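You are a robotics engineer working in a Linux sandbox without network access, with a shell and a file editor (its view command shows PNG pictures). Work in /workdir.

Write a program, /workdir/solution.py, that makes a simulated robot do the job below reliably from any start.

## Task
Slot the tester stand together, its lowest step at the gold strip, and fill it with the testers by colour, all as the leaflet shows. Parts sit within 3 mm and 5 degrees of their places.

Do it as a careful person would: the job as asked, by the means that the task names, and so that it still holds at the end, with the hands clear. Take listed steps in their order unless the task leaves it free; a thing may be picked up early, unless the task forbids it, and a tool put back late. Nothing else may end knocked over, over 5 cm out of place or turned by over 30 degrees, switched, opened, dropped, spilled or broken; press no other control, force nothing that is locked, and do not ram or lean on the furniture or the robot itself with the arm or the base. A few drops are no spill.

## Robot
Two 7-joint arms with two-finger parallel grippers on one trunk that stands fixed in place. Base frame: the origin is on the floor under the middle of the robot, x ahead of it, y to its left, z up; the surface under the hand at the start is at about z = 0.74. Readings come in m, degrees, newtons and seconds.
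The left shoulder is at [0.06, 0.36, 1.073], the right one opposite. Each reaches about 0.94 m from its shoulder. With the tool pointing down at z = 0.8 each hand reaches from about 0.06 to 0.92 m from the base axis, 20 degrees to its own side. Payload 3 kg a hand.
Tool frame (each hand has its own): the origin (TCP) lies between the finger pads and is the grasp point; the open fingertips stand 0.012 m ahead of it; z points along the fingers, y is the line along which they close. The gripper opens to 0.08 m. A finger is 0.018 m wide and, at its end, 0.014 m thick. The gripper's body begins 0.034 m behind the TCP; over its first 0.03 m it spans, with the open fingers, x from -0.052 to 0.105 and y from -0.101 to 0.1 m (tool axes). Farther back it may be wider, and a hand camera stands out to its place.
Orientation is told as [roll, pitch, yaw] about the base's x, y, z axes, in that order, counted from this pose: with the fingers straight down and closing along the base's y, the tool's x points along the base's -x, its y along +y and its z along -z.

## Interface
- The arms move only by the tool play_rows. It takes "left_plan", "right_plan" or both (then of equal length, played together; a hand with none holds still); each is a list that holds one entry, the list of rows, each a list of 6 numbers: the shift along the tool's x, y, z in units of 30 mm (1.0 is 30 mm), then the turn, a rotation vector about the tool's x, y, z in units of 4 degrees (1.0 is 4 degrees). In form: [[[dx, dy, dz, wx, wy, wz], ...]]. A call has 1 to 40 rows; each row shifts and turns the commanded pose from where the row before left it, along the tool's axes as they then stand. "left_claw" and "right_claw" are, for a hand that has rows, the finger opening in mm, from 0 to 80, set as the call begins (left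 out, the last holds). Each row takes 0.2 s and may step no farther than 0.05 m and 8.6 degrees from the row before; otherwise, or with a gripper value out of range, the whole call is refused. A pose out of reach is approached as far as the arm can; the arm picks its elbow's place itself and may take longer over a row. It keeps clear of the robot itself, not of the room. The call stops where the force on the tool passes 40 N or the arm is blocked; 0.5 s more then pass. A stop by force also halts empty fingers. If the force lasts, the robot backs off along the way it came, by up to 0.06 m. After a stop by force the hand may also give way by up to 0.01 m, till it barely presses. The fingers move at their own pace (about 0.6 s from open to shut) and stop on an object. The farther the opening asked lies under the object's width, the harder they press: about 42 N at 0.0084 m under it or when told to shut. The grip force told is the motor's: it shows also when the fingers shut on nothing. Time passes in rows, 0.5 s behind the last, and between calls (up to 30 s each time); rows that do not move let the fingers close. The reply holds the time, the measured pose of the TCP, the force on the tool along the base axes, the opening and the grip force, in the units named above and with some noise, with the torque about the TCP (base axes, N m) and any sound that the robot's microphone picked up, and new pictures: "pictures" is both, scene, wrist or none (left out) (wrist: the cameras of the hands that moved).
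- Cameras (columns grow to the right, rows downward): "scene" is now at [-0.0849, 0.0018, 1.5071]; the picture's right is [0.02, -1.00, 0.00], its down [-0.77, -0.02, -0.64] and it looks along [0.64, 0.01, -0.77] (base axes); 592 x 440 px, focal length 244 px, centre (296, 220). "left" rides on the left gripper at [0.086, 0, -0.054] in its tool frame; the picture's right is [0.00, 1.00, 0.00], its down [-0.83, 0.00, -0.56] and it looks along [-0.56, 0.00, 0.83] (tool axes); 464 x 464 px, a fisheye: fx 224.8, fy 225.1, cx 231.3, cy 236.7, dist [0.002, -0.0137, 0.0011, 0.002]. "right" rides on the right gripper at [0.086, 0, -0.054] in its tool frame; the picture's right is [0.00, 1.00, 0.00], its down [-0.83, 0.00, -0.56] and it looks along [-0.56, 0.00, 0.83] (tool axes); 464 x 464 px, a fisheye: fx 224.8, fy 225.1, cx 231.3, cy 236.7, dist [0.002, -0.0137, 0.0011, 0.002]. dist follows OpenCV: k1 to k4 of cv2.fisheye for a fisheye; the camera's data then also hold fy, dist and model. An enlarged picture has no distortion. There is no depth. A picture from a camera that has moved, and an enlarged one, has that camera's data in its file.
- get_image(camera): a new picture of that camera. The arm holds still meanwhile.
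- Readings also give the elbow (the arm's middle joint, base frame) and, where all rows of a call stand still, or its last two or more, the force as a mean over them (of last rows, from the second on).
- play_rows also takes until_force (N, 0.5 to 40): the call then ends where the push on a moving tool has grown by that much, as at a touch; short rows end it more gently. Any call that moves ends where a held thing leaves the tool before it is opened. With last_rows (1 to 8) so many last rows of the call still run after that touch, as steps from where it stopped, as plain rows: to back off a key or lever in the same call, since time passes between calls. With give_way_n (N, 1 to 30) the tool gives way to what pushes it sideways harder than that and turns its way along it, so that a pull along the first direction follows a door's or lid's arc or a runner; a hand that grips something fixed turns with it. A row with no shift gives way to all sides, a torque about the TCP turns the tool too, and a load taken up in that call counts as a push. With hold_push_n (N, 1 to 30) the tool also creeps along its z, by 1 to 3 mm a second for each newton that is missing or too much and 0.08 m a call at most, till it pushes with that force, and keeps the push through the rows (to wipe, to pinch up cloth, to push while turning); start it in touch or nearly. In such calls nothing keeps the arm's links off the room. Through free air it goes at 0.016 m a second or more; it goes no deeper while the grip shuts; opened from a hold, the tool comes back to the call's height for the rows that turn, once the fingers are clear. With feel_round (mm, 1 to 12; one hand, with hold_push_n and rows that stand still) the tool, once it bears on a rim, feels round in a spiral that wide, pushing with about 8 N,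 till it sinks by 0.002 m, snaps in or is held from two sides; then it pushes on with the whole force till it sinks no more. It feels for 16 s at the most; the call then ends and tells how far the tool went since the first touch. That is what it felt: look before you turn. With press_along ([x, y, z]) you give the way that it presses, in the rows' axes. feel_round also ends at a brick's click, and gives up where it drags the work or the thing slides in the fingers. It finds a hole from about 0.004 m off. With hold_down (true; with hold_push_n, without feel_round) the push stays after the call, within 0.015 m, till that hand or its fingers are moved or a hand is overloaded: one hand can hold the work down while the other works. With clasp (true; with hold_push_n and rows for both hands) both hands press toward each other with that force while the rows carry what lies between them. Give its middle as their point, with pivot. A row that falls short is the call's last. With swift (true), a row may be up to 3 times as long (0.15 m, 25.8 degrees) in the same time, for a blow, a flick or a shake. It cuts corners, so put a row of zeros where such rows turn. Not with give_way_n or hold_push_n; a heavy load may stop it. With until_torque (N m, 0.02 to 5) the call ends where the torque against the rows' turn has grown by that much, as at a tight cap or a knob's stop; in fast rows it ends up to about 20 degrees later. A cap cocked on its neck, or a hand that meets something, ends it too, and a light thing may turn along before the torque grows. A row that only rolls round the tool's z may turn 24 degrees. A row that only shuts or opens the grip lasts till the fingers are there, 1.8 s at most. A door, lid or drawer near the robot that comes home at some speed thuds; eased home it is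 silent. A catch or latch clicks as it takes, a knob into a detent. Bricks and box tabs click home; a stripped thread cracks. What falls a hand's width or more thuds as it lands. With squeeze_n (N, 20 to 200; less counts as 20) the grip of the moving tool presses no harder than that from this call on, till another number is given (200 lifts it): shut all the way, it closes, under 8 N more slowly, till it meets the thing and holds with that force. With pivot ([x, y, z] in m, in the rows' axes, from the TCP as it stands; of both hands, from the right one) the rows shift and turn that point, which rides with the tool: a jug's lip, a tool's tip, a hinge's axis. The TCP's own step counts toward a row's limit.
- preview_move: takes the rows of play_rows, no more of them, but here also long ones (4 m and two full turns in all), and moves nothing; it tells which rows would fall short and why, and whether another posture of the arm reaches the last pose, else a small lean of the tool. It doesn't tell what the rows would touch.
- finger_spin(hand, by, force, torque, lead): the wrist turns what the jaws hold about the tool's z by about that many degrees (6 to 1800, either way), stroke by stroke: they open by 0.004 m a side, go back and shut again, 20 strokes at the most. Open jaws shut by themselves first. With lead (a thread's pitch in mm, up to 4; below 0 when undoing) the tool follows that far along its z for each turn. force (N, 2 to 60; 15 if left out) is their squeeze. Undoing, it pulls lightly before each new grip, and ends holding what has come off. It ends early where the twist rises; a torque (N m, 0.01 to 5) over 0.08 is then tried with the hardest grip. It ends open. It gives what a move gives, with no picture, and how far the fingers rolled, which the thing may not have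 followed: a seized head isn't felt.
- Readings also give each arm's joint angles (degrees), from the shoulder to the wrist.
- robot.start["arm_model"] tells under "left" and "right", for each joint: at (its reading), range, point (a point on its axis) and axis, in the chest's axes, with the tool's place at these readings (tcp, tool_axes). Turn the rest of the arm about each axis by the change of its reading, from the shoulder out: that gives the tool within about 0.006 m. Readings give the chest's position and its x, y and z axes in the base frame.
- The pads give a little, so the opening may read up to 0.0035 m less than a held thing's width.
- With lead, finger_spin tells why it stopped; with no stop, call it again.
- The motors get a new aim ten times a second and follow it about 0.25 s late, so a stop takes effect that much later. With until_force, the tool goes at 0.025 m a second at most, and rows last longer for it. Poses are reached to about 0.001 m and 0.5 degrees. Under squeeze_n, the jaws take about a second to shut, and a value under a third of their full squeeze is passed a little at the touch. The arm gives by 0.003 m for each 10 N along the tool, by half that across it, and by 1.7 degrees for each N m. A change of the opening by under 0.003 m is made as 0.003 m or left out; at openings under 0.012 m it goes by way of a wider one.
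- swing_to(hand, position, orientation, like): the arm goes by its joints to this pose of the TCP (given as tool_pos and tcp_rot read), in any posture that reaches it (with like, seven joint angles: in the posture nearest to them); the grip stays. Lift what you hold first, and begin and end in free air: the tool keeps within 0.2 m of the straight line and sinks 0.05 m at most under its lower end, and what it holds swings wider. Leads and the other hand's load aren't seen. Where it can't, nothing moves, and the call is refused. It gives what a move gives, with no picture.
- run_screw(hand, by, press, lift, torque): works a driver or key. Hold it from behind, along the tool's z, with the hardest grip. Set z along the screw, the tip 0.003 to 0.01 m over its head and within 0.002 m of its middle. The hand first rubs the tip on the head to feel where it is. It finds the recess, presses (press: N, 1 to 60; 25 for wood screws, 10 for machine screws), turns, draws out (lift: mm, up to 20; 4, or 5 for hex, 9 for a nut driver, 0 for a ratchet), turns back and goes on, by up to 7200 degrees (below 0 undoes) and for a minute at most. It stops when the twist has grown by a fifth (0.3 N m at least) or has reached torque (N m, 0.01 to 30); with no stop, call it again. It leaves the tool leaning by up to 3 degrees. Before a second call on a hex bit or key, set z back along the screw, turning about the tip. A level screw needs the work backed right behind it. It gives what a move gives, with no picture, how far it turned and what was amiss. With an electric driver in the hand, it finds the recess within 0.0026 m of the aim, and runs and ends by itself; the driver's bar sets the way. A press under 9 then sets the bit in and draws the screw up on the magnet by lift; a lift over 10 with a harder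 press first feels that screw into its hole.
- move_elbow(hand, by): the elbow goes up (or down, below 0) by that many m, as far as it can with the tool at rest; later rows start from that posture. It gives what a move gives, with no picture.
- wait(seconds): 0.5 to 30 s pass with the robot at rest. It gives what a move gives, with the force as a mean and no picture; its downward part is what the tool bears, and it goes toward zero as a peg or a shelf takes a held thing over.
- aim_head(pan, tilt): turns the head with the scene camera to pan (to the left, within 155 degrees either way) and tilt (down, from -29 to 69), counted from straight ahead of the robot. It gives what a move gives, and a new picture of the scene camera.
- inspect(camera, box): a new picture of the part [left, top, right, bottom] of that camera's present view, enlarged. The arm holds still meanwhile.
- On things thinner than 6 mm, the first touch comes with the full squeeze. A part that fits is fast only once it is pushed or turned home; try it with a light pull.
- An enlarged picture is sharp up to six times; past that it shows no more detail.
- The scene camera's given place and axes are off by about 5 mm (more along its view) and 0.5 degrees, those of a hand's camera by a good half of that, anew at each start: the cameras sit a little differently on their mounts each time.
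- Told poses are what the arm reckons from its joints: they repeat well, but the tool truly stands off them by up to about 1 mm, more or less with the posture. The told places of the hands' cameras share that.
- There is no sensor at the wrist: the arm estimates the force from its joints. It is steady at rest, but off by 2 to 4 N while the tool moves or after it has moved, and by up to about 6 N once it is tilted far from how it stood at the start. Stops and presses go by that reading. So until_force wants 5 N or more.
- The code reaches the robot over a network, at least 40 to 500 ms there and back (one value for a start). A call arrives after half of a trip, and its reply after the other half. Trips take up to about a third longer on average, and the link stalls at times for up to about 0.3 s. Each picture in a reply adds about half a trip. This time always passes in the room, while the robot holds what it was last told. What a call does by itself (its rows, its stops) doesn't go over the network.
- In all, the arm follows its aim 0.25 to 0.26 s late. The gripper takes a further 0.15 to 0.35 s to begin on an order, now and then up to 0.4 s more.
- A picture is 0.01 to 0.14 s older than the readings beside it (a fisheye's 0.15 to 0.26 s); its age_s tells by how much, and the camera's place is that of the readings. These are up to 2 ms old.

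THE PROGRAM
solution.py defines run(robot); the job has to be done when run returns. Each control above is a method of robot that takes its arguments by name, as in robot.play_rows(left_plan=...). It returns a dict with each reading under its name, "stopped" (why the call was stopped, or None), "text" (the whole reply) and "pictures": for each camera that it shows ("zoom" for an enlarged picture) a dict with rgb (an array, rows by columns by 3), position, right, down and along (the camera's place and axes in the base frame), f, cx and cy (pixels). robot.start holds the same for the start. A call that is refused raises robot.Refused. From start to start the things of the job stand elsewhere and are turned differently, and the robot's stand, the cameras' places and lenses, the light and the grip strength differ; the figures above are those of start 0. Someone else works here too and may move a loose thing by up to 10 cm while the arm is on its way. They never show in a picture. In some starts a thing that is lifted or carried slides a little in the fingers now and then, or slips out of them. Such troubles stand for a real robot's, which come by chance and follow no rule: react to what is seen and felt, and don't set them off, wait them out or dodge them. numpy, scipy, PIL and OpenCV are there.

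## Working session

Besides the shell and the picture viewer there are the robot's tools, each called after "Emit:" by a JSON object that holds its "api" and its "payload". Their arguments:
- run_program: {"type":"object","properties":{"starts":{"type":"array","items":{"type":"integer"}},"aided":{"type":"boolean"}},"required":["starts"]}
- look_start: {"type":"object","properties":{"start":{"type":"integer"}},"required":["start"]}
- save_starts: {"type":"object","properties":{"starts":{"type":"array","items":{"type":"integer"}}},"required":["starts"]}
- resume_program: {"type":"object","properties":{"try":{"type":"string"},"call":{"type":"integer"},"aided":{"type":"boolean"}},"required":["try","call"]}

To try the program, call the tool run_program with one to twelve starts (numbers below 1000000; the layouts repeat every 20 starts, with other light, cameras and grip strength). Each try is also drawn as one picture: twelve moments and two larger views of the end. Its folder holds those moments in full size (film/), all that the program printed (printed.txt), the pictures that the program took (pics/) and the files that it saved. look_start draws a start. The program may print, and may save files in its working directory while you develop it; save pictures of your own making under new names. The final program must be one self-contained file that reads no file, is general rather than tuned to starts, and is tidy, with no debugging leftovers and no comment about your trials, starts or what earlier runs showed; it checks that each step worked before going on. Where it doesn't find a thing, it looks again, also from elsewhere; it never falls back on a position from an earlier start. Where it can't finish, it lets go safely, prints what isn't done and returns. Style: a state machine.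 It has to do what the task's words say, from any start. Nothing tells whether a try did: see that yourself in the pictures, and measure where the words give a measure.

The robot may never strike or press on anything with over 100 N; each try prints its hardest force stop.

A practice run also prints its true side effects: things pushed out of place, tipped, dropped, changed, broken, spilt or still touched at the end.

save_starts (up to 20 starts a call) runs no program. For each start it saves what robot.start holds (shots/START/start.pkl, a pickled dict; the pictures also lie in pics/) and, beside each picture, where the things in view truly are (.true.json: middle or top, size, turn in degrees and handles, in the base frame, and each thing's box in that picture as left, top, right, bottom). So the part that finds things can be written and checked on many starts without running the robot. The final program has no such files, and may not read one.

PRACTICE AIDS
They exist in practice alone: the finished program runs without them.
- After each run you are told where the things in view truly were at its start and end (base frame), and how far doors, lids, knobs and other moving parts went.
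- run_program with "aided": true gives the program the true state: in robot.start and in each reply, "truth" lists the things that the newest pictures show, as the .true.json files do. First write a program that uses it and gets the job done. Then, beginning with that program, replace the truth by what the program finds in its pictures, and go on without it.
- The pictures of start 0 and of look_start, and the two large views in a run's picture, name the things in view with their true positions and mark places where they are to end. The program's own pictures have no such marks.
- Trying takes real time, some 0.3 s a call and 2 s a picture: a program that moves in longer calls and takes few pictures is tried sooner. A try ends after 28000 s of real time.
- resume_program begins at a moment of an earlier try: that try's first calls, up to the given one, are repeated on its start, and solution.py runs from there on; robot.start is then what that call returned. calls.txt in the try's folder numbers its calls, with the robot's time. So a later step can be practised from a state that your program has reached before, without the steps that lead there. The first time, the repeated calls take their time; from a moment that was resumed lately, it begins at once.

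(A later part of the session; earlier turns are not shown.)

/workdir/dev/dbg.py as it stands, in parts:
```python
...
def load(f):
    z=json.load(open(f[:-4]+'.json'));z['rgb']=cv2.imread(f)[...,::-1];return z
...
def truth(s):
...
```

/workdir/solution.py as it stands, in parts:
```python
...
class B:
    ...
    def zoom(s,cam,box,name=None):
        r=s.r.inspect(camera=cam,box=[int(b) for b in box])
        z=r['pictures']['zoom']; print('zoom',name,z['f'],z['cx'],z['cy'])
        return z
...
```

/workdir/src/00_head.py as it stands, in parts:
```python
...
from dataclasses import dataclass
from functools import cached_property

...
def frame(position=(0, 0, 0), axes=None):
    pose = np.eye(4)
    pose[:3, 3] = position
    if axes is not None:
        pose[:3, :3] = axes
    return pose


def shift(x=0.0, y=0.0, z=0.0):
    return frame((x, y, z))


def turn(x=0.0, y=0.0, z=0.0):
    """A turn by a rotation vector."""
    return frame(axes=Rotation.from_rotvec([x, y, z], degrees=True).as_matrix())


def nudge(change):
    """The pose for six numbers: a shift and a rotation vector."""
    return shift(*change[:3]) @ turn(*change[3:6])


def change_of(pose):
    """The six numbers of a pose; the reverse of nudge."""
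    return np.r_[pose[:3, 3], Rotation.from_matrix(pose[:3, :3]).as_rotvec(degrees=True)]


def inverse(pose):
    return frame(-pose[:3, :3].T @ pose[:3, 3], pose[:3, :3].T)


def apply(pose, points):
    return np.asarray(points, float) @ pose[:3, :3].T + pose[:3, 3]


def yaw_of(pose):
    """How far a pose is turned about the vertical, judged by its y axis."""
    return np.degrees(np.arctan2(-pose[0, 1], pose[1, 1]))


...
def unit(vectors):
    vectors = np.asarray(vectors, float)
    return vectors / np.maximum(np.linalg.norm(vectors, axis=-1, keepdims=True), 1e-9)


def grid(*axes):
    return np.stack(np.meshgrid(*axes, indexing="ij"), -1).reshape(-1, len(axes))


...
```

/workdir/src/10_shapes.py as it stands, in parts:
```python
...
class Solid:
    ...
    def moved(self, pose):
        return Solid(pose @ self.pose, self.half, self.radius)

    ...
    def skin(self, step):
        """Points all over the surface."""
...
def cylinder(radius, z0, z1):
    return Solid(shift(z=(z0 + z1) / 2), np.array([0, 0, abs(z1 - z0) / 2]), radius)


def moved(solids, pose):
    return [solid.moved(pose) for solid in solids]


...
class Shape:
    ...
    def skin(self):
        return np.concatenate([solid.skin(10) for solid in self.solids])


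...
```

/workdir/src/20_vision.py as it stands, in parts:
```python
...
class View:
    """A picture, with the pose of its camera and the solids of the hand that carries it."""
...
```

View /workdir/tmp/a.png

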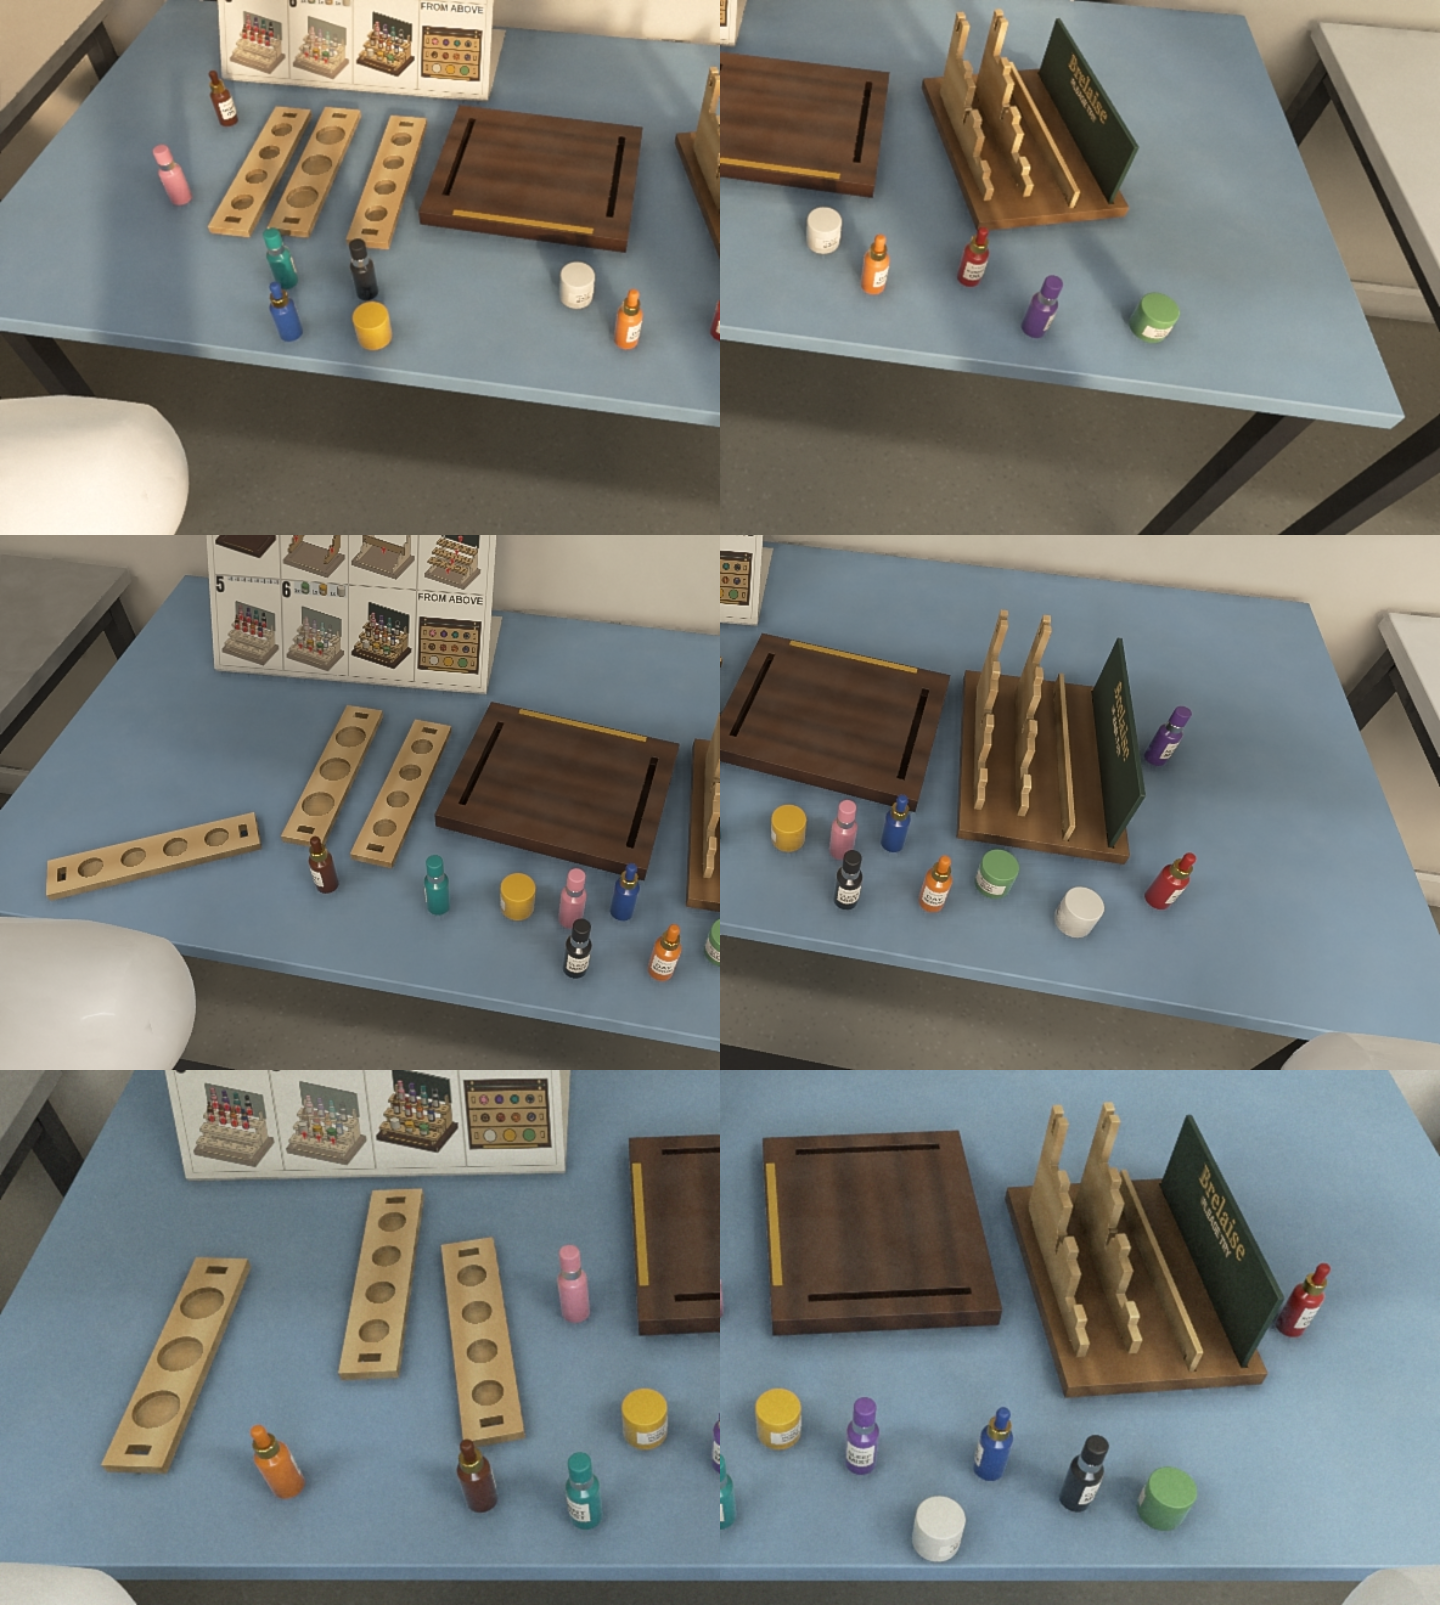

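```bash
cd /workdir; cat > src/30_kinematics.py <<'E'

# ---------------------------------------------------------------------------------------------------
# The hand and the arm as geometry
# ---------------------------------------------------------------------------------------------------

DOWN = turn(y=180)  # the tool with its fingers straight down, closing along y, its camera toward -x
PALM = [box(-18, 18, -101, 101, -105, -34), box(-52, -18, -17, 17, -81, -45)]
CAMERA_AND_WRIST = [box(75, 110, -13, 13, -81, -47), box(18, 85, -13, 13, -102, -72), cylinder(90, -150, -108)]


def fingers(opening):
    return [box(-9, 9, side * opening / 2, side * (opening / 2 + thickness), *span)
            for side in (-1, 1) for thickness, span in ((14.5, (-12, 12)), (21, (-22, -12)), (26, (-34, -22)))]


@cache
def hand_skin(opening):
    return np.concatenate([solid.skin(7) for solid in fingers(opening)] + [solid.skin(12) for solid in PALM + CAMERA_AND_WRIST])


def tool_pose(position, yaw=0.0, lean=0.0):
    """The tool pointing down, turned by yaw, with the hand leaning toward its camera's side."""
    return shift(*position) @ turn(z=yaw) @ turn(y=-lean) @ DOWN


class Chain:
    """An arm's joints; works on many postures at once."""
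    LIMB_RADIUS = 68

    def __init__(self, model, chest):
        self.rest = np.array(model["at"], float)
        self.axes = unit(model["axis"]) @ chest[:3, :3].T
        self.points = apply(chest, np.array(model["point"]) * 1000)
        self.low, self.high = np.array(model["range"], float).T
        axes = Rotation.from_matrix(np.array(model["tool_axes"]).T).as_matrix()
        self.tool = chest @ frame(np.array(model["tcp"]) * 1000, axes)
        self.shoulder = self.points[0]

    def forward(self, joints):
        """The tool's poses, and each joint's axis and point."""
        pose = np.tile(np.eye(4), (len(joints), 1, 1))
        axes, points = [], []
        for axis, point, angle in zip(self.axes, self.points, np.radians(joints - self.rest).T):
            axes.append(pose[:, :3, :3] @ axis)
            points.append(pose[:, :3, :3] @ point + pose[:, :3, 3])
            step = np.tile(np.eye(4), (len(joints), 1, 1))
            step[:, :3, :3] = Rotation.from_rotvec(angle[:, None] * axis).as_matrix()
            step[:, :3, 3] = point - step[:, :3, :3] @ point
            pose = pose @ step
        return pose @ self.tool, np.stack(axes, 1), np.stack(points, 1)

    def limbs(self, joints):
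        """The middles of balls that fill the forearm and the wrist."""
        _, _, points = self.forward(joints)
        return points[:, 3, None] + (points[:, 4] - points[:, 3])[:, None] * np.linspace(0, 1, 7)[:, None]

    def first_guess(self, poses):
        """Elbow-up postures that face the poses, with the last joint turned to suit them."""
        offset = poses[:, :3, 3] - 200 * poses[:, :3, 2] - self.shoulder
        joints = np.tile([0.0, 25, 0, 95, 0, 60, 0], (len(poses), 1))
        joints[:, 0] = np.degrees(np.arctan2(offset[:, 1], offset[:, 0])) * np.sign(self.axes[0, 2])
        tools, axes, _ = self.forward(joints)
        across = np.cross(tools[:, :3, 1], poses[:, :3, 1])
        roll = np.degrees(np.arctan2((across * axes[:, 6]).sum(1), (tools[:, :3, 1] * poses[:, :3, 1]).sum(1)))
        middle = (self.low[6] + self.high[6]) / 2
        joints[:, 6] = (roll - middle + 180) % 360 - 180 + middle
        return joints

    def solve(self, poses, guess=None):
        """Postures for the poses, and for each the room (degrees) left to the joints' ends; below 0 if out of reach."""
        poses = np.asarray(poses)
        joints = self.first_guess(poses) if guess is None else np.array(np.broadcast_to(guess, (len(poses), 7)))
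        low = np.maximum(self.low, [-180, -180, -180, 30, -180, -180, -360])
        for step in range(30):
            tools, axes, points = self.forward(joints)
            twist = Rotation.from_matrix(poses[:, :3, :3] @ tools[:, :3, :3].transpose(0, 2, 1)).as_rotvec()
            error = np.c_[(poses[:, :3, 3] - tools[:, :3, 3]) / 300, twist]
            jacobian = np.concatenate([np.cross(axes, tools[:, None, :3, 3] - points) / 300, axes], 2)
            solver = jacobian @ np.linalg.inv(jacobian.transpose(0, 2, 1) @ jacobian + 0.002 * np.eye(6))
            crowding = np.maximum(low + 25 - joints, 0) - np.maximum(joints + 25 - self.high, 0)
            wish = np.radians(0.8 * crowding - joints * [0, 0, 0.25, 0, 0.05, 0, 0])[..., None] * (step < 24)
            change = wish + solver @ (error[..., None] - jacobian.transpose(0, 2, 1) @ wish)
            joints += np.clip(np.degrees(change[..., 0]), -20, 20)
        room = np.minimum(joints - low, self.high - joints).min(1)
        return joints, np.where(np.abs(error).max(1) < 0.003, room, -99.0)
E
sed -i 's/from functools import cached_property/from functools import cache, cached_property/' src/00_head.py
cat > tmp/reach.py <<'E'
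import sys,time; sys.path.insert(0,'dev')
from dbg import *
def chains(s):
    st=pickle.load(open(f'shots/{s}/start.pkl','rb'))
    chest=frame(np.array(st['chest position'])*1000,np.array(st['chest axes']).T)
    return {h:Chain(st['arm_model'][h],chest) for h in('left','right')},st
if __name__=='__main__':
  for s in range(20):
    C,st=chains(s); T=truth(s); P=T['plinth']
    need={'chk':[tool_pose((x,29,76),90,20) for x in(-110,110)],
      'chkflip':[tool_pose((x,29,76),-90,-20) for x in(-110,110)],
      'brace':[tool_pose((x,10,46),y,0) for x,y in((45,0),(-45,180))],
      'sign':[tool_pose((x,92,200),y,15) for x,y in((-45,0),(45,180))],
      'shelf':[tool_pose((0,y,z),90,0) for y,z in((-68,36),(-10,68),(48,100))],
      'test':[tool_pose((x,y,z),90,20) for x in(-75,75) for y,z in((-68,54),(48,157))]}
    t=time.time(); out=''
    for h in('right','left'):
        out+='\n    '+h.ljust(5)
        for n,L in need.items():
            q,room=C[h].solve([P@l for l in L]); out+=f' {n}:'+','.join('%3d'%max(r,-9) for r in room)
    print(s,'P %d %d phi %d'%(P[0,3],P[1,3],yaw_of(P)+90),'shoulder',C['left'].shoulder.round(),'%.2fs'%(time.time()-t),out)
E
python3 tmp/reach.py
```

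```text
0 P 588 -25 phi 83 shoulder [  60.  360. 1073.] 0.11s 
    right chk: 43, 54 chkflip: 21, 18 brace: 58, 57 sign: 57, 33 shelf: 54, 62, 65 test: 38, 49, 61, 65
    left  chk:  2,  3 chkflip: 55, 32 brace: 55, 59 sign: 43, 46 shelf:  9, 11, 12 test:  0, -5, -2,  4
1 P 722 112 phi -2 shoulder [  60.  360. 1073.] 0.11s 
    right chk: -9, 49 chkflip: -9, 49 brace:  0, -9 sign: -9, -9 shelf: 37,  4, -9 test: 34, -9, 56, 40
    left  chk: 49, 49 chkflip: 44, 49 brace: 47, 19 sign: 29, -9 shelf: 60, 56, 41 test: 38, 60, 47, 54
2 P 591 16 phi -11 shoulder [  60.  360. 1073.] 0.11s 
    right chk: 50, 48 chkflip: 51, 48 brace:  5, 54 sign: -8, 70 shelf: 59, 64, 61 test: 37, 54, 29, 55
    left  chk: 41, 54 chkflip: 41, 54 brace: 59, 18 sign: 60,  5 shelf: 51, 63, 62 test: 31, 53, 43, 61
3 P 606 54 phi 172 shoulder [  60.  360. 1073.] 0.11s 
    right chk: 57, 16 chkflip: 65, 16 brace: 51,  5 sign: 48,  3 shelf: 46, 56, 66 test: 42, 62, -9, 38
    left  chk: 53, 37 chkflip: 55, 67 brace: 18, 62 sign: -7, 40 shelf: 48, 49, 51 test: 23, 51, 39, 40
4 P 592 -71 phi 4 shoulder [  60.  360. 1073.] 0.11s 
    right chk: 53, 38 chkflip: 53, 38 brace: 17, 62 sign:  4, 69 shelf: 46, 56, 66 test: 42, 59, 30, 49
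    left  chk: 49, 45 chkflip: 49, 45 brace: 49,  6 sign: 58, -9 shelf: 61, 59, 53 test: 40, 62, 43, 51
5 P 597 9 phi -7 shoulder [  60.  360. 1073.] 0.11s 
    right chk: 52, 46 chkflip: 52, 46 brace:  8, 54 sign: -7, 67 shelf: 58, 64, 60 test: 41, 59, 35, 56
    left  chk: 42, 57 chkflip: 42, 57 brace: 57, 16 sign: 60,  3 shelf: 54, 65, 61 test: 34, 54, 46, 63
6 P 676 -70 phi -86 shoulder [  60.  360. 1073.] 0.11s 
    right chk:  7,  5 chkflip: 13, 58 brace: 50, 49 sign: 37, 50 shelf: 12, 15, 17 test: -9,  8,  3,  0
    left  chk: -9, 58 chkflip: -9, 14 brace: 49, 18 sign: -9, 42 shelf: 50, 44, 27 test: 44, 12, 57, 64
7 P 738 64 phi -15 shoulder [  60.  360. 1073.] 0.11s 
    right chk: -9, 53 chkflip: -9, 53 brace: -4, -9 sign: -9,  0 shelf: 39, 19, -9 test: 27, -9, 48, 49
    left  chk: 52, 47 chkflip: 29, 47 brace: 38, 24 sign: -9, -9 shelf: 56, 50, 24 test: 42, 55, 46, 47
8 P 613 -32 phi 6 shoulder [  60.  360. 1073.] 0.11s 
    right chk: 57, 42 chkflip: 57, 42 brace: 16, 57 sign:  4, 58 shelf: 54, 65, 60 test: 45, 63, 33, 54
    left  chk: 48, 48 chkflip: 48, 48 brace: 50,  7 sign: 59, -9 shelf: 62, 60, 55 test: 41, 60, 44, 54
9 P 808 91 phi -90 shoulder [  60.  360. 1073.] 0.10s 
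    right chk: -9, -6 chkflip: -9, -3 brace: -9, -9 sign: -9, 43 shelf: -9, -9, -9 test: -9, -9, -9, -9
    left  chk: -9, 57 chkflip: -9, 26 brace: 39, -9 sign: -9, 43 shelf: 30, 20, -9 test: -9, -9, 54, 54
10 P 689 -13 phi 181 shoulder [  60.  360. 1073.] 0.11s 
    right chk: 44, -9 chkflip: 54, -9 brace: 47, 13 sign: 58, -2 shelf: 27, 50, 58 test: -9, 48, -9, 26
    left  chk: -9, 48 chkflip: -9, 53 brace: 11, 43 sign: -4, 60 shelf: 19, 46, 60 test: -9, 14, -9, 51
11 P 571 74 phi -1 shoulder [  60.  360. 1073.] 0.11s 
    right chk: 49, 47 chkflip: 49, 48 brace:  7, 51 sign: -9, 61 shelf: 63, 61, 57 test: 43, 57, 39, 60
    left  chk: 37, 53 chkflip: 37, 53 brace: 62, 15 sign: 67,  1 shelf: 42, 52, 64 test: 32, 44, 42, 59
12 P 711 -55 phi -4 shoulder [  60.  360. 1073.] 0.11s 
    right chk: 42, 50 chkflip: 42, 50 brace: 13, 41 sign: -9, 34 shelf: 58, 53, 38 test: 55, 45, 42, 62
    left  chk: 53, 10 chkflip: 53, 10 brace:  6, 11 sign: -9, -9 shelf: 50, 36, -9 test: 48, 52, 50, 17
13 P 710 -75 phi 9 shoulder [  60.  360. 1073.] 0.11s 
    right chk: 50, 50 chkflip: 50, 38 brace: 21, 47 sign: -9, 22 shelf: 60, 55, 40 test: 46, 55, 38, 61
    left  chk: 55, -9 chkflip: 55, -9 brace: -9,  0 sign: 13, -9 shelf: 46, 31, -9 test: 53, 54, 41, -9
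14 P 649 -38 phi -2 shoulder [  60.  360. 1073.] 0.11s 
    right chk: 52, 45 chkflip: 52, 45 brace: 13, 52 sign: -9, 54 shelf: 61, 61, 56 test: 51, 60, 39, 57
    left  chk: 50, 43 chkflip: 50, 43 brace: 44, 11 sign: 41, -9 shelf: 59, 55, 42 test: 43, 62, 56, 47
15 P 504 -80 phi 92 shoulder [  60.  360. 1073.] 0.11s 
    right chk: 25, 60 chkflip: 25, 29 brace: 51, 35 sign: 39, 58 shelf: 36, 40, 46 test: 24, 29, 48, 55
    left  chk:  9, -3 chkflip: 56, 48 brace: 60, 55 sign: 36, 59 shelf:  6,  4,  1 test: 10,  2,  0, -4
16 P 768 37 phi -90 shoulder [  60.  360. 1073.] 0.11s 
    right chk: -9,  0 chkflip: -9, 45 brace: 34, -9 sign: -9, 63 shelf: -9, -9,  7 test: -9, -9, -9,  0
    left  chk: -9, 59 chkflip: -9, 23 brace: 45, -9 sign: -9, 45 shelf: 40, 31, 13 test: -1, -9, 58, 59
17 P 503 -39 phi -4 shoulder [  60.  360. 1073.] 0.11s 
    right chk: 45, 32 chkflip: 55, 32 brace: 10, 54 sign: -5, 53 shelf: 36, 44, 54 test: 26, 53, 11, 35
    left  chk: 40, 52 chkflip: 40, 59 brace: 63, 11 sign: 65, -3 shelf: 46, 55, 65 test: 24, 45, 36, 59
18 P 611 53 phi -1 shoulder [  60.  360. 1073.] 0.10s 
    right chk: 46, 48 chkflip: 46, 48 brace:  9, 48 sign: -9, 53 shelf: 61, 58, 51 test: 48, 52, 44, 61
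    left  chk: 41, 57 chkflip: 41, 57 brace: 59, 15 sign: 64,  2 shelf: 52, 62, 63 test: 34, 54, 46, 63
19 P 615 -19 phi -84 shoulder [  60.  360. 1073.] 0.11s 
    right chk:  5,  3 chkflip: 33, 53 brace: 55, 55 sign: 43, 43 shelf: 11, 13, 14 test:  0,  5,  2, -4
    left  chk: 46, 51 chkflip: 15, 17 brace: 61, 51 sign: -9, 59 shelf: 62, 61, 58 test: 57, 53, 46, 59
```

```bash
cd /workdir; ls runs/009_start0/pics | head -40; python3 - <<'E'
import json,cv2,numpy as np,pickle
for s in range(20):
    T=json.load(open(f'shots/{s}/pics/000_scene.true.json'))['things']; print(T[0]['foot_top_z'],end=' ')
S=pickle.load(open('runs/008_start21/survey.pkl','rb'))
import glob
f=sorted(glob.glob('runs/009_start0/pics/*right.png'))
print(f)
ims=[S['right']['rgb'][...,::-1]]+[cv2.imread(x) for x in f[-3:]]
ims=[cv2.resize(i,None,fx=1.6,fy=1.6,interpolation=cv2.INTER_CUBIC) for i in ims]
cv2.imwrite('tmp/a.png',np.vstack([np.hstack(ims[:2]),np.hstack(ims[2:])]))
E
```

```text
000_left.json
000_left.png
000_right.json
000_right.png
000_scene.json
000_scene.png
006_zoom.json
006_zoom.png
010_zoom.json
010_zoom.png
012_zoom.json
012_zoom.png
021_zoom.json
021_zoom.png
022_right.json
022_right.png
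036_zoom.json
036_zoom.png
037_right.json
037_right.png
051_zoom.json
051_zoom.png
052_right.json
052_right.png
066_zoom.json
066_zoom.png
067_right.json
067_right.png
070_zoom.json
070_zoom.png
074_zoom.json
074_zoom.png
075_zoom.json
075_zoom.png
[0.74, 0.766] [0.74, 0.766] [0.74, 0.766] [0.74, 0.766] [0.74, 0.766] [0.74, 0.766] [0.74, 0.766] [0.74, 0.766] [0.74, 0.766] [0.74, 0.766] [0.74, 0.766] [0.74, 0.766] [0.74, 0.766] [0.74, 0.766] [0.74, 0.766] [0.74, 0.766] [0.74, 0.766] [0.74, 0.766] [0.74, 0.766] [0.74, 0.766] ['runs/009_start0/pics/000_right.png', 'runs/009_start0/pics/022_right.png', 'runs/009_start0/pics/037_right.png', 'runs/009_start0/pics/052_right.png', 'runs/009_start0/pics/067_right.png']
```

View /workdir/tmp/a.png

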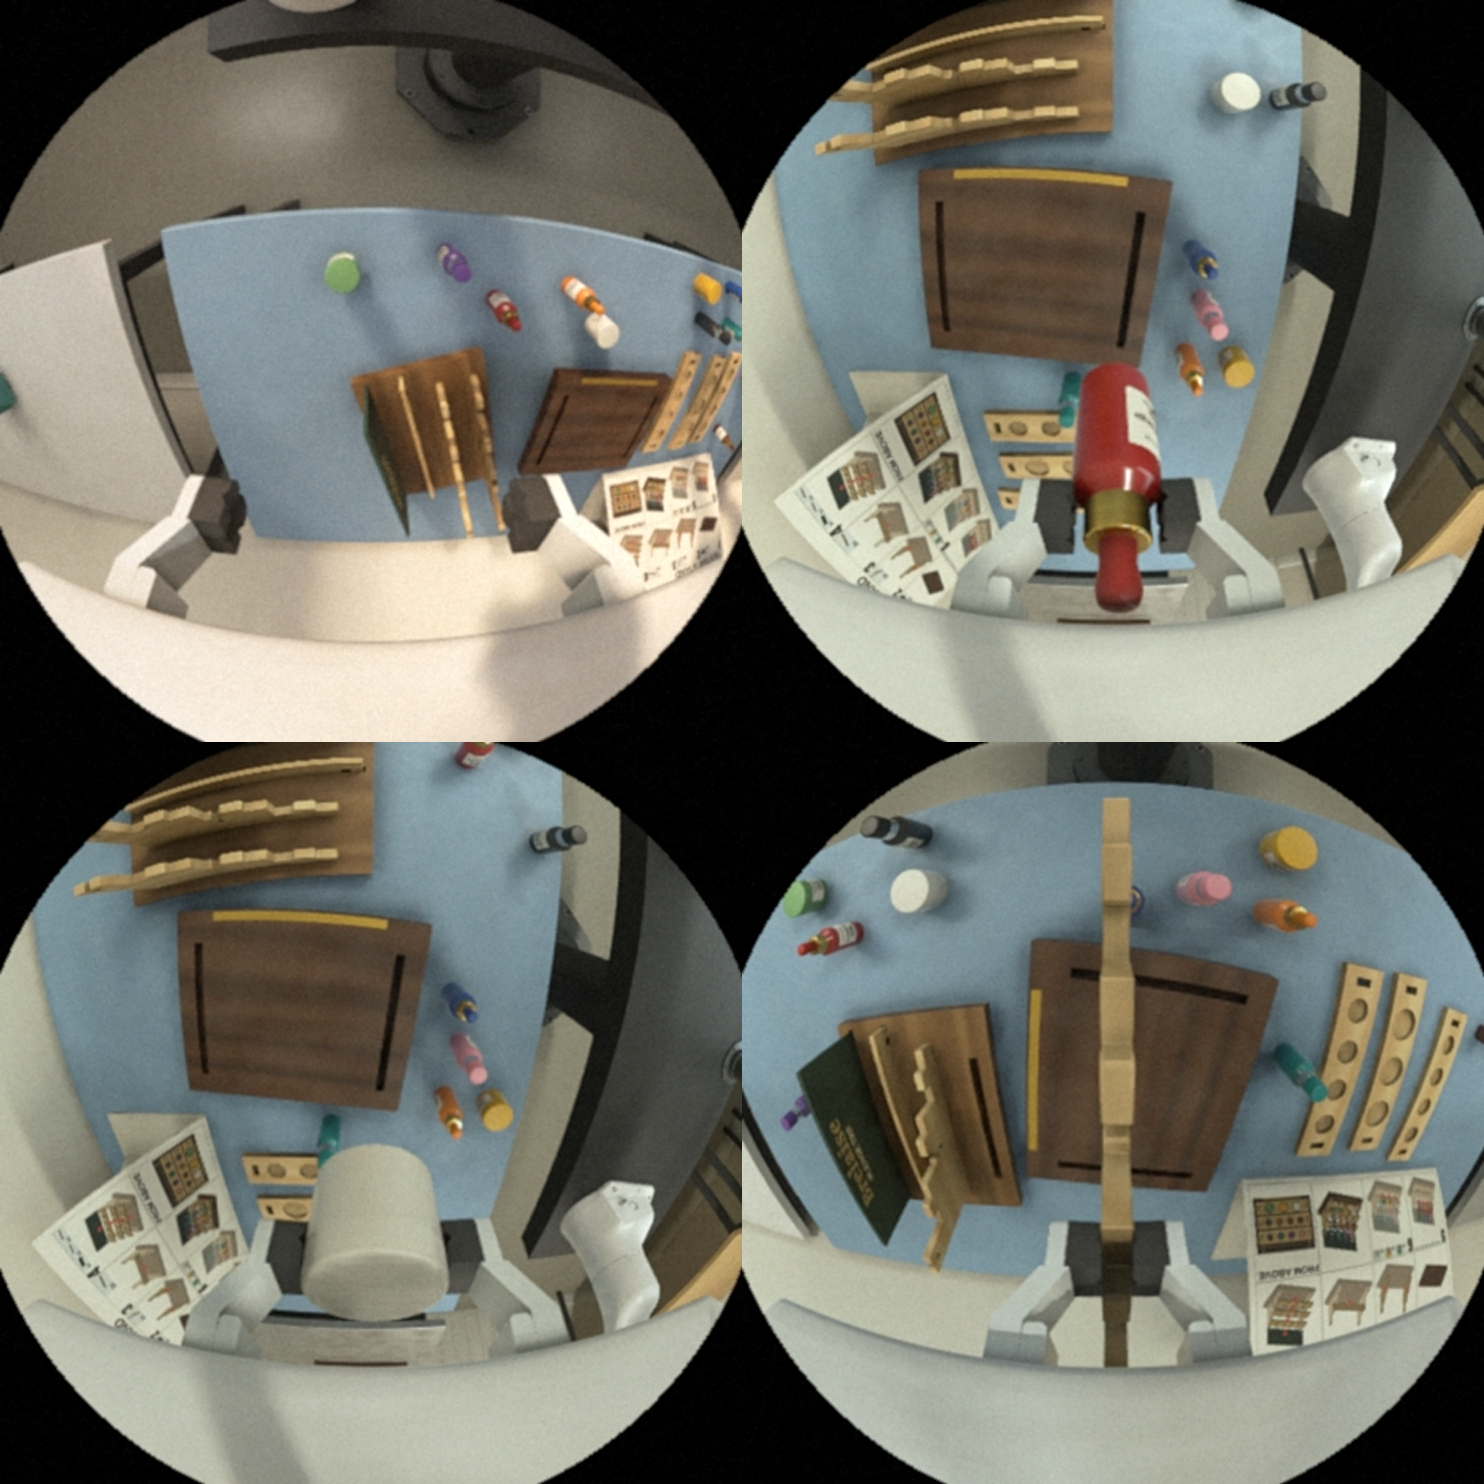

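```bash
cd /workdir; cat runs/009_start0/pics/067_right.json; cat > src/40_arms.py <<'E'

# ---------------------------------------------------------------------------------------------------
# Driving the robot
# ---------------------------------------------------------------------------------------------------

class Link:
    """The robot's controls, and its latest readings."""

    def __init__(self, robot):
        self.robot, self.reply = robot, robot.start

    def call(self, control, **arguments):
        self.reply = getattr(self.robot, control)(**arguments)
        return self.reply

    def close_up(self, points):
        """The part of the scene picture that shows the points, enlarged."""
        whole = View(self.reply["pictures"]["scene"])
        pixels = np.clip(whole.pixels(points), 0, whole.size)
        frame_box = [int(value) for value in (*pixels.min(0), *pixels.max(0))]
        return self.robot.inspect(camera="scene", box=frame_box)["pictures"]["zoom"]


class Arm:
    """One arm: its readings, its moves, its camera and what it holds."""

    def __init__(self, link, side):
        start = link.robot.start
        chest = frame(np.array(start["chest position"]) * 1000, np.array(start["chest axes"]).T)
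        self.link, self.side = link, side
        self.chain = Chain(start["arm_model"][side], chest)
        self.aim = self.pose
        self.camera_correction = np.eye(4)
        self.held = None

    def reading(self, name):
        return np.array(self.link.reply[f"{self.side}_{name}"], float)

    @property
    def pose(self):
        axes = Rotation.from_euler("xyz", self.reading("tcp_rot"), degrees=True).as_matrix()
        return frame(self.reading("tool_pos") * 1000, axes) @ DOWN

    @property
    def joints(self):
        return self.reading("joint angles")

    @property
    def gap(self):
        return float(self.reading("finger_gap")) * 1000

    def play(self, rows, opening=None, **options):
        """Play rows of changes in mm and degrees; tells whether they ran to their end."""
        if opening is not None:
            options[f"{self.side}_claw"] = float(opening)
        rows = (np.array(rows) / (30, 30, 30, 4, 4, 4)).tolist()
        return not self.link.call("play_rows", **{f"{self.side}_plan": [rows]}, **options)["stopped"]

    def glide(self, *poses, step=45, rest=0, **options):
        """Go through the poses in straight lines; tells whether nothing stopped the tool."""
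        rows, here = [], self.aim
        for pose in poses:
            change = change_of(inverse(here) @ pose)
            count = int(max(np.linalg.norm(change[:3]) / step, np.linalg.norm(change[3:]) / 8)) + 1
            stations = [nudge(change * k / count) for k in range(count + 1)]
            rows += [change_of(inverse(a) @ b) for a, b in zip(stations, stations[1:])]
            here = pose
        rows += [np.zeros(6)] * rest
        through = all(self.play(rows[k:k + 40], **options) for k in range(0, len(rows), 40))
        self.note_arrival(here)
        return through

    def swing(self, pose, joints):
        """Go by the joints to a pose in free air."""
        angles = Rotation.from_matrix((pose @ inverse(DOWN))[:3, :3]).as_euler("xyz", degrees=True)
        reply = self.link.call("swing_to", hand=self.side, position=(pose[:3, 3] / 1000).tolist(),
                               orientation=angles.tolist(), like=np.array(joints).tolist())
        self.note_arrival(pose)
        return not reply["stopped"]

    def note_arrival(self, pose):
        """Rows go on from the pose last commanded, unless the tool was kept from it."""
        miss = change_of(inverse(pose) @ self.pose)
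        self.aim = pose if np.linalg.norm(miss[:3]) < 1.5 and np.linalg.norm(miss[3:]) < 0.8 else self.pose

    def look(self, *poses, **options):
        """Go through the poses, come to rest and take a picture."""
        self.glide(*poses, rest=2, pictures="wrist", **options)
        return View(self.link.reply["pictures"][self.side], self.camera_correction,
                    moved(fingers(self.gap) + PALM, self.pose))
E
cat > dev/build.sh <<'E'
#!/bin/bash
# usage: build.sh [extra dev files...]
cd /workdir; cat src/*.py "$@" > solution.py; python3 -c "import ast;ast.parse(open('solution.py').read())" && wc -l solution.py
E
chmod +x dev/build.sh
cat > dev/exp1.py <<'E'

import pickle
def run(robot):
    link=Link(robot); arms={s:Arm(link,s) for s in('left','right')}; S={'start_truth':robot.start.get('truth')}
    log=open('log.txt','w')
    def P(*a): print(*a,file=log,flush=True)
    def park(a):
        p=tool_pose((360,600 if a.side=='left' else -600,1150))
        go(a,p)
    def go(a,p):
        q,room=a.chain.solve([p]); t=link.reply['time_s']; q0=a.joints; p0=a.pose
        try: a.swing(p,q[0])
        except robot.Refused as e: P('refused',e); return
        P(a.side,'swing dt %.2f'%(link.reply['time_s']-t),'dist %.0f'%np.linalg.norm(p0[:3,3]-p[:3,3]),'dq %.0f'%abs(q0-a.joints).max(),'err',change_of(inverse(p)@a.pose).round(2),'q-like',(a.joints-q[0]).round(1),'room %.0f'%room[0],link.reply['stopped'])
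    for a in arms.values(): park(a)
    link.call('aim_head',pan=0,tilt=50); S['scene']=link.reply['pictures']['scene']
    S['tiles']=[link.close_up(grid([230,1000],ys,[740,800])) for ys in((-40,330),(-330,40))]
    S['tiles']=S['tiles'][:0]+[link.close_up(np.array([(200,y0,740),(200,y1,740),(950,y0,900),(950,y1,900)])) for y0,y1 in((-20,580),(-580,20))]
    t=S['start_truth']; t=t['things'] if isinstance(t,dict) else t
    c=np.array(t[0]['centre'])*1000
    for a in arms.values():
        sg=1 if a.side=='right' else -1
        d=c[:2]-a.chain.shoulder[:2]; r=np.linalg.norm(d); b=np.degrees(np.arctan2(d[1],d[0]))
        spot=a.chain.shoulder[:2]+d/r*min(r,690)
        S[a.side]=[]
        for yaw,lean,z in((-75,20,960),(0,35,1000),(75,20,960),(150,5,960)):
            p=tool_pose((*spot,z),b+sg*yaw,lean)
            go(a,p); t0=link.reply['time_s']
            v=a.look(); P('  look dt %.2f'%(link.reply['time_s']-t0),change_of(inverse(p)@a.pose).round(2))
            S[a.side].append((link.reply['pictures'][a.side],a.pose,a.gap))
        park(a)
    pickle.dump(S,open('survey.pkl','wb'))
E
dev/build.sh dev/exp1.py
```

```text
{"position": [0.4136, -0.0509, 1.0741], "right": [-0.0058, 1.0, 0.0024], "down": [0.8272, 0.0034, 0.5619], "along": [0.5619, 0.0052, -0.8272], "f": 224.8, "cx": 231.3, "cy": 236.7, "fy": 225.1, "dist": [0.002, -0.0137, 0.0011, 0.002], "model": "fisheye", "age_s": 0.206}756 solution.py
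```

Emit:
{"api": "run_program", "payload": {"starts": [40,49,43,46], "aided": true}}

```text
start 40: the program ran to its end; ended at 45 s after 25 calls; force stops 0; side effects: none; picture: runs/010_start40/film.png
truly, at the start (base frame, m): stand plinth middle [0.588, -0.025, 0.753], turned -7.0 degrees; stepped cheek middle [0.635, -0.192, 0.82], turned 0.0 degrees; stepped cheek middle [0.634, -0.242, 0.82], turned 0.0 degrees; cross brace middle [0.634, -0.292, 0.766], turned 0.0 degrees; header sign middle [0.634, -0.342, 0.801], turned 0.0 degrees; tester pot middle [0.379, -0.223, 0.76], turned 20.0 degrees; tester pot middle [0.343, 0.102, 0.76], turned 78.0 degrees; tester pot middle [0.343, -0.374, 0.76], turned -153.0 degrees; pot shelf middle [0.561, 0.3, 0.746], turned 3.0 degrees; tester dropper middle [0.482, 0.5, 0.784], turned 134.0 degrees; tester dropper middle [0.405, -0.32, 0.784], turned -160.0 degrees; tester dropper middle [0.408, 0.093, 0.784], turned 99.0 degrees; tester dropper middle [0.409, -0.04, 0.784], turned -175.0 degrees; bottle shelf middle [0.566, 0.216, 0.746], turned 0.0 degrees; tester spray middle [0.394, 0.018, 0.784], turned -60.0 degrees; tester spray middle [0.588, -0.447, 0.784], turned 37.0 degrees
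truly, at the end (base frame, m): stand plinth middle [0.588, -0.025, 0.753], turned -7.0 degrees; stepped cheek middle [0.635, -0.192, 0.82], turned 0.0 degrees; stepped cheek middle [0.634, -0.242, 0.82], turned 0.0 degrees; cross brace middle [0.634, -0.292, 0.766], turned 0.0 degrees; header sign middle [0.634, -0.342, 0.801], turned 0.0 degrees; tester pot middle [0.379, -0.223, 0.76], turned 20.0 degrees; tester pot middle [0.343, 0.102, 0.76], turned 78.0 degrees; tester pot middle [0.343, -0.374, 0.76], turned -153.0 degrees; pot shelf middle [0.561, 0.3, 0.746], turned 3.0 degrees; tester dropper middle [0.482, 0.5, 0.784], turned 134.0 degrees; tester dropper middle [0.405, -0.32, 0.784], turned -160.0 degrees; tester dropper middle [0.408, 0.093, 0.784], turned 99.0 degrees; tester dropper middle [0.409, -0.04, 0.784], turned -175.0 degrees; bottle shelf middle [0.566, 0.216, 0.746], turned 0.0 degrees; tester spray middle [0.394, 0.018, 0.784], turned -60.0 degrees; tester spray middle [0.588, -0.447, 0.784], turned 37.0 degrees

start 49: the program ran to its end; ended at 53 s after 25 calls; force stops 0; side effects: none; picture: runs/010_start49/film.png
truly, at the start (base frame, m): stand plinth middle [0.808, 0.091, 0.753], turned -180.0 degrees; stepped cheek middle [0.716, -0.075, 0.82], turned 4.0 degrees; stepped cheek middle [0.72, -0.125, 0.82], turned 4.0 degrees; cross brace middle [0.724, -0.175, 0.766], turned 4.0 degrees; header sign middle [0.728, -0.225, 0.801], turned 4.0 degrees; tester pot middle [0.516, 0.09, 0.76], turned -132.0 degrees; tester pot middle [0.487, 0.007, 0.76], turned 178.0 degrees; tester pot middle [0.444, -0.285, 0.76], turned -24.0 degrees; pot shelf middle [0.695, 0.414, 0.746], turned -179.0 degrees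; tester dropper middle [0.483, 0.214, 0.784], turned -97.0 degrees; tester dropper middle [0.499, -0.166, 0.784], turned -85.0 degrees; tester dropper middle [0.603, 0.026, 0.784], turned 42.0 degrees; tester dropper middle [0.429, -0.185, 0.784], turned -3.0 degrees; bottle shelf middle [0.697, 0.323, 0.746], turned 2.0 degrees; tester spray middle [0.425, 0.384, 0.784], turned -59.0 degrees; tester spray middle [0.438, -0.101, 0.784], turned 62.0 degrees
truly, at the end (base frame, m): stand plinth middle [0.808, 0.091, 0.753], turned -180.0 degrees; stepped cheek middle [0.716, -0.075, 0.82], turned 4.0 degrees; stepped cheek middle [0.72, -0.125, 0.82], turned 4.0 degrees; cross brace middle [0.724, -0.175, 0.766], turned 4.0 degrees; header sign middle [0.728, -0.225, 0.801], turned 4.0 degrees; tester pot middle [0.516, 0.09, 0.76], turned -132.0 degrees; tester pot middle [0.487, 0.007, 0.76], turned 178.0 degrees; tester pot middle [0.444, -0.285, 0.76], turned -24.0 degrees; pot shelf middle [0.695, 0.414, 0.746], turned -179.0 degrees; tester dropper middle [0.483, 0.214, 0.784], turned -97.0 degrees; tester dropper middle [0.499, -0.166, 0.784], turned -85.0 degrees; tester dropper middle [0.603, 0.026, 0.784], turned 42.0 degrees; tester dropper middle [0.429, -0.185, 0.784], turned -3.0 degrees; bottle shelf middle [0.697, 0.323, 0.746], turned 2.0 degrees; tester spray middle [0.425, 0.384, 0.784], turned -59.0 degrees; tester spray middle [0.438, -0.101, 0.784], turned 62.0 degrees

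start 43: the program ran to its end; ended at 55 s after 25 calls; force stops 0; side effects: none; picture: runs/010_start43/film.png
truly, at the start (base frame, m): stand plinth middle [0.606, 0.054, 0.753], turned 82.0 degrees; stepped cheek middle [0.585, -0.135, 0.82], turned 0.0 degrees; stepped cheek middle [0.585, -0.185, 0.82], turned 0.0 degrees; cross brace middle [0.585, -0.235, 0.766], turned 0.0 degrees; header sign middle [0.585, -0.285, 0.801], turned 0.0 degrees; tester pot middle [0.366, -0.243, 0.76], turned 164.0 degrees; tester pot middle [0.414, 0.079, 0.76], turned 178.0 degrees; tester pot middle [0.397, -0.157, 0.76], turned -120.0 degrees; pot shelf middle [0.578, 0.356, 0.746], turned -2.0 degrees; tester dropper middle [0.402, 0.309, 0.784], turned -134.0 degrees; tester dropper middle [0.412, -0.337, 0.784], turned -33.0 degrees; tester dropper middle [0.361, -0.091, 0.784], turned -93.0 degrees; tester dropper middle [0.431, -0.042, 0.784], turned 69.0 degrees; bottle shelf middle [0.566, 0.257, 0.746], turned -4.0 degrees; tester spray middle [0.409, 0.016, 0.784], turned 133.0 degrees; tester spray middle [0.624, -0.36, 0.784], turned -44.0 degrees
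truly, at the end (base frame, m): stand plinth middle [0.606, 0.054, 0.753], turned 82.0 degrees; stepped cheek middle [0.585, -0.135, 0.82], turned 0.0 degrees; stepped cheek middle [0.585, -0.185, 0.82], turned 0.0 degrees; cross brace middle [0.585, -0.235, 0.766], turned 0.0 degrees; header sign middle [0.585, -0.285, 0.801], turned 0.0 degrees; tester pot middle [0.366, -0.243, 0.76], turned 164.0 degrees; tester pot middle [0.414, 0.079, 0.76], turned 178.0 degrees; tester pot middle [0.397, -0.157, 0.76], turned -120.0 degrees; pot shelf middle [0.578, 0.356, 0.746], turned -2.0 degrees; tester dropper middle [0.402, 0.309, 0.784], turned -134.0 degrees; tester dropper middle [0.412, -0.337, 0.784], turned -33.0 degrees; tester dropper middle [0.361, -0.091, 0.784], turned -93.0 degrees; tester dropper middle [0.431, -0.042, 0.784], turned 69.0 degrees; bottle shelf middle [0.566, 0.257, 0.746], turned -4.0 degrees; tester spray middle [0.409, 0.016, 0.784], turned 133.0 degrees; tester spray middle [0.624, -0.36, 0.784], turned -44.0 degrees

start 46: the program ran to its end; ended at 52 s after 25 calls; force stops 0; side effects: none; picture: runs/010_start46/film.png
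truly, at the start (base frame, m): stand plinth middle [0.676, -0.07, 0.753], turned -176.0 degrees; stepped cheek middle [0.596, -0.249, 0.82], turned 5.0 degrees; stepped cheek middle [0.601, -0.299, 0.82], turned 5.0 degrees; cross brace middle [0.605, -0.349, 0.766], turned 5.0 degrees; header sign middle [0.609, -0.399, 0.801], turned 5.0 degrees; tester pot middle [0.314, -0.109, 0.76], turned -36.0 degrees; tester pot middle [0.423, 0.025, 0.76], turned -53.0 degrees; tester pot middle [0.343, -0.305, 0.76], turned 130.0 degrees; pot shelf middle [0.504, 0.468, 0.746], turned 178.0 degrees; tester dropper middle [0.353, 0.165, 0.784], turned 56.0 degrees; tester dropper middle [0.549, -0.478, 0.784], turned -56.0 degrees; tester dropper middle [0.367, 0.335, 0.784], turned 57.0 degrees; tester dropper middle [0.385, -0.162, 0.784], turned 161.0 degrees; bottle shelf middle [0.532, 0.187, 0.746], turned 13.0 degrees; tester spray middle [0.566, 0.097, 0.784], turned 72.0 degrees; tester spray middle [0.391, -0.048, 0.784], turned -102.0 degrees
truly, at the end (base frame, m): stand plinth middle [0.676, -0.07, 0.753], turned -176.0 degrees; stepped cheek middle [0.596, -0.249, 0.82], turned 5.0 degrees; stepped cheek middle [0.601, -0.299, 0.82], turned 5.0 degrees; cross brace middle [0.605, -0.349, 0.766], turned 5.0 degrees; header sign middle [0.609, -0.399, 0.801], turned 5.0 degrees; tester pot middle [0.314, -0.109, 0.76], turned -36.0 degrees; tester pot middle [0.423, 0.025, 0.76], turned -53.0 degrees; tester pot middle [0.343, -0.305, 0.76], turned 130.0 degrees; pot shelf middle [0.504, 0.468, 0.746], turned 178.0 degrees; tester dropper middle [0.353, 0.165, 0.784], turned 56.0 degrees; tester dropper middle [0.549, -0.478, 0.784], turned -56.0 degrees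; tester dropper middle [0.367, 0.335, 0.784], turned 57.0 degrees; tester dropper middle [0.385, -0.162, 0.784], turned 161.0 degrees; bottle shelf middle [0.532, 0.187, 0.746], turned 13.0 degrees; tester spray middle [0.566, 0.097, 0.784], turned 72.0 degrees; tester spray middle [0.391, -0.048, 0.784], turned -102.0 degrees
```

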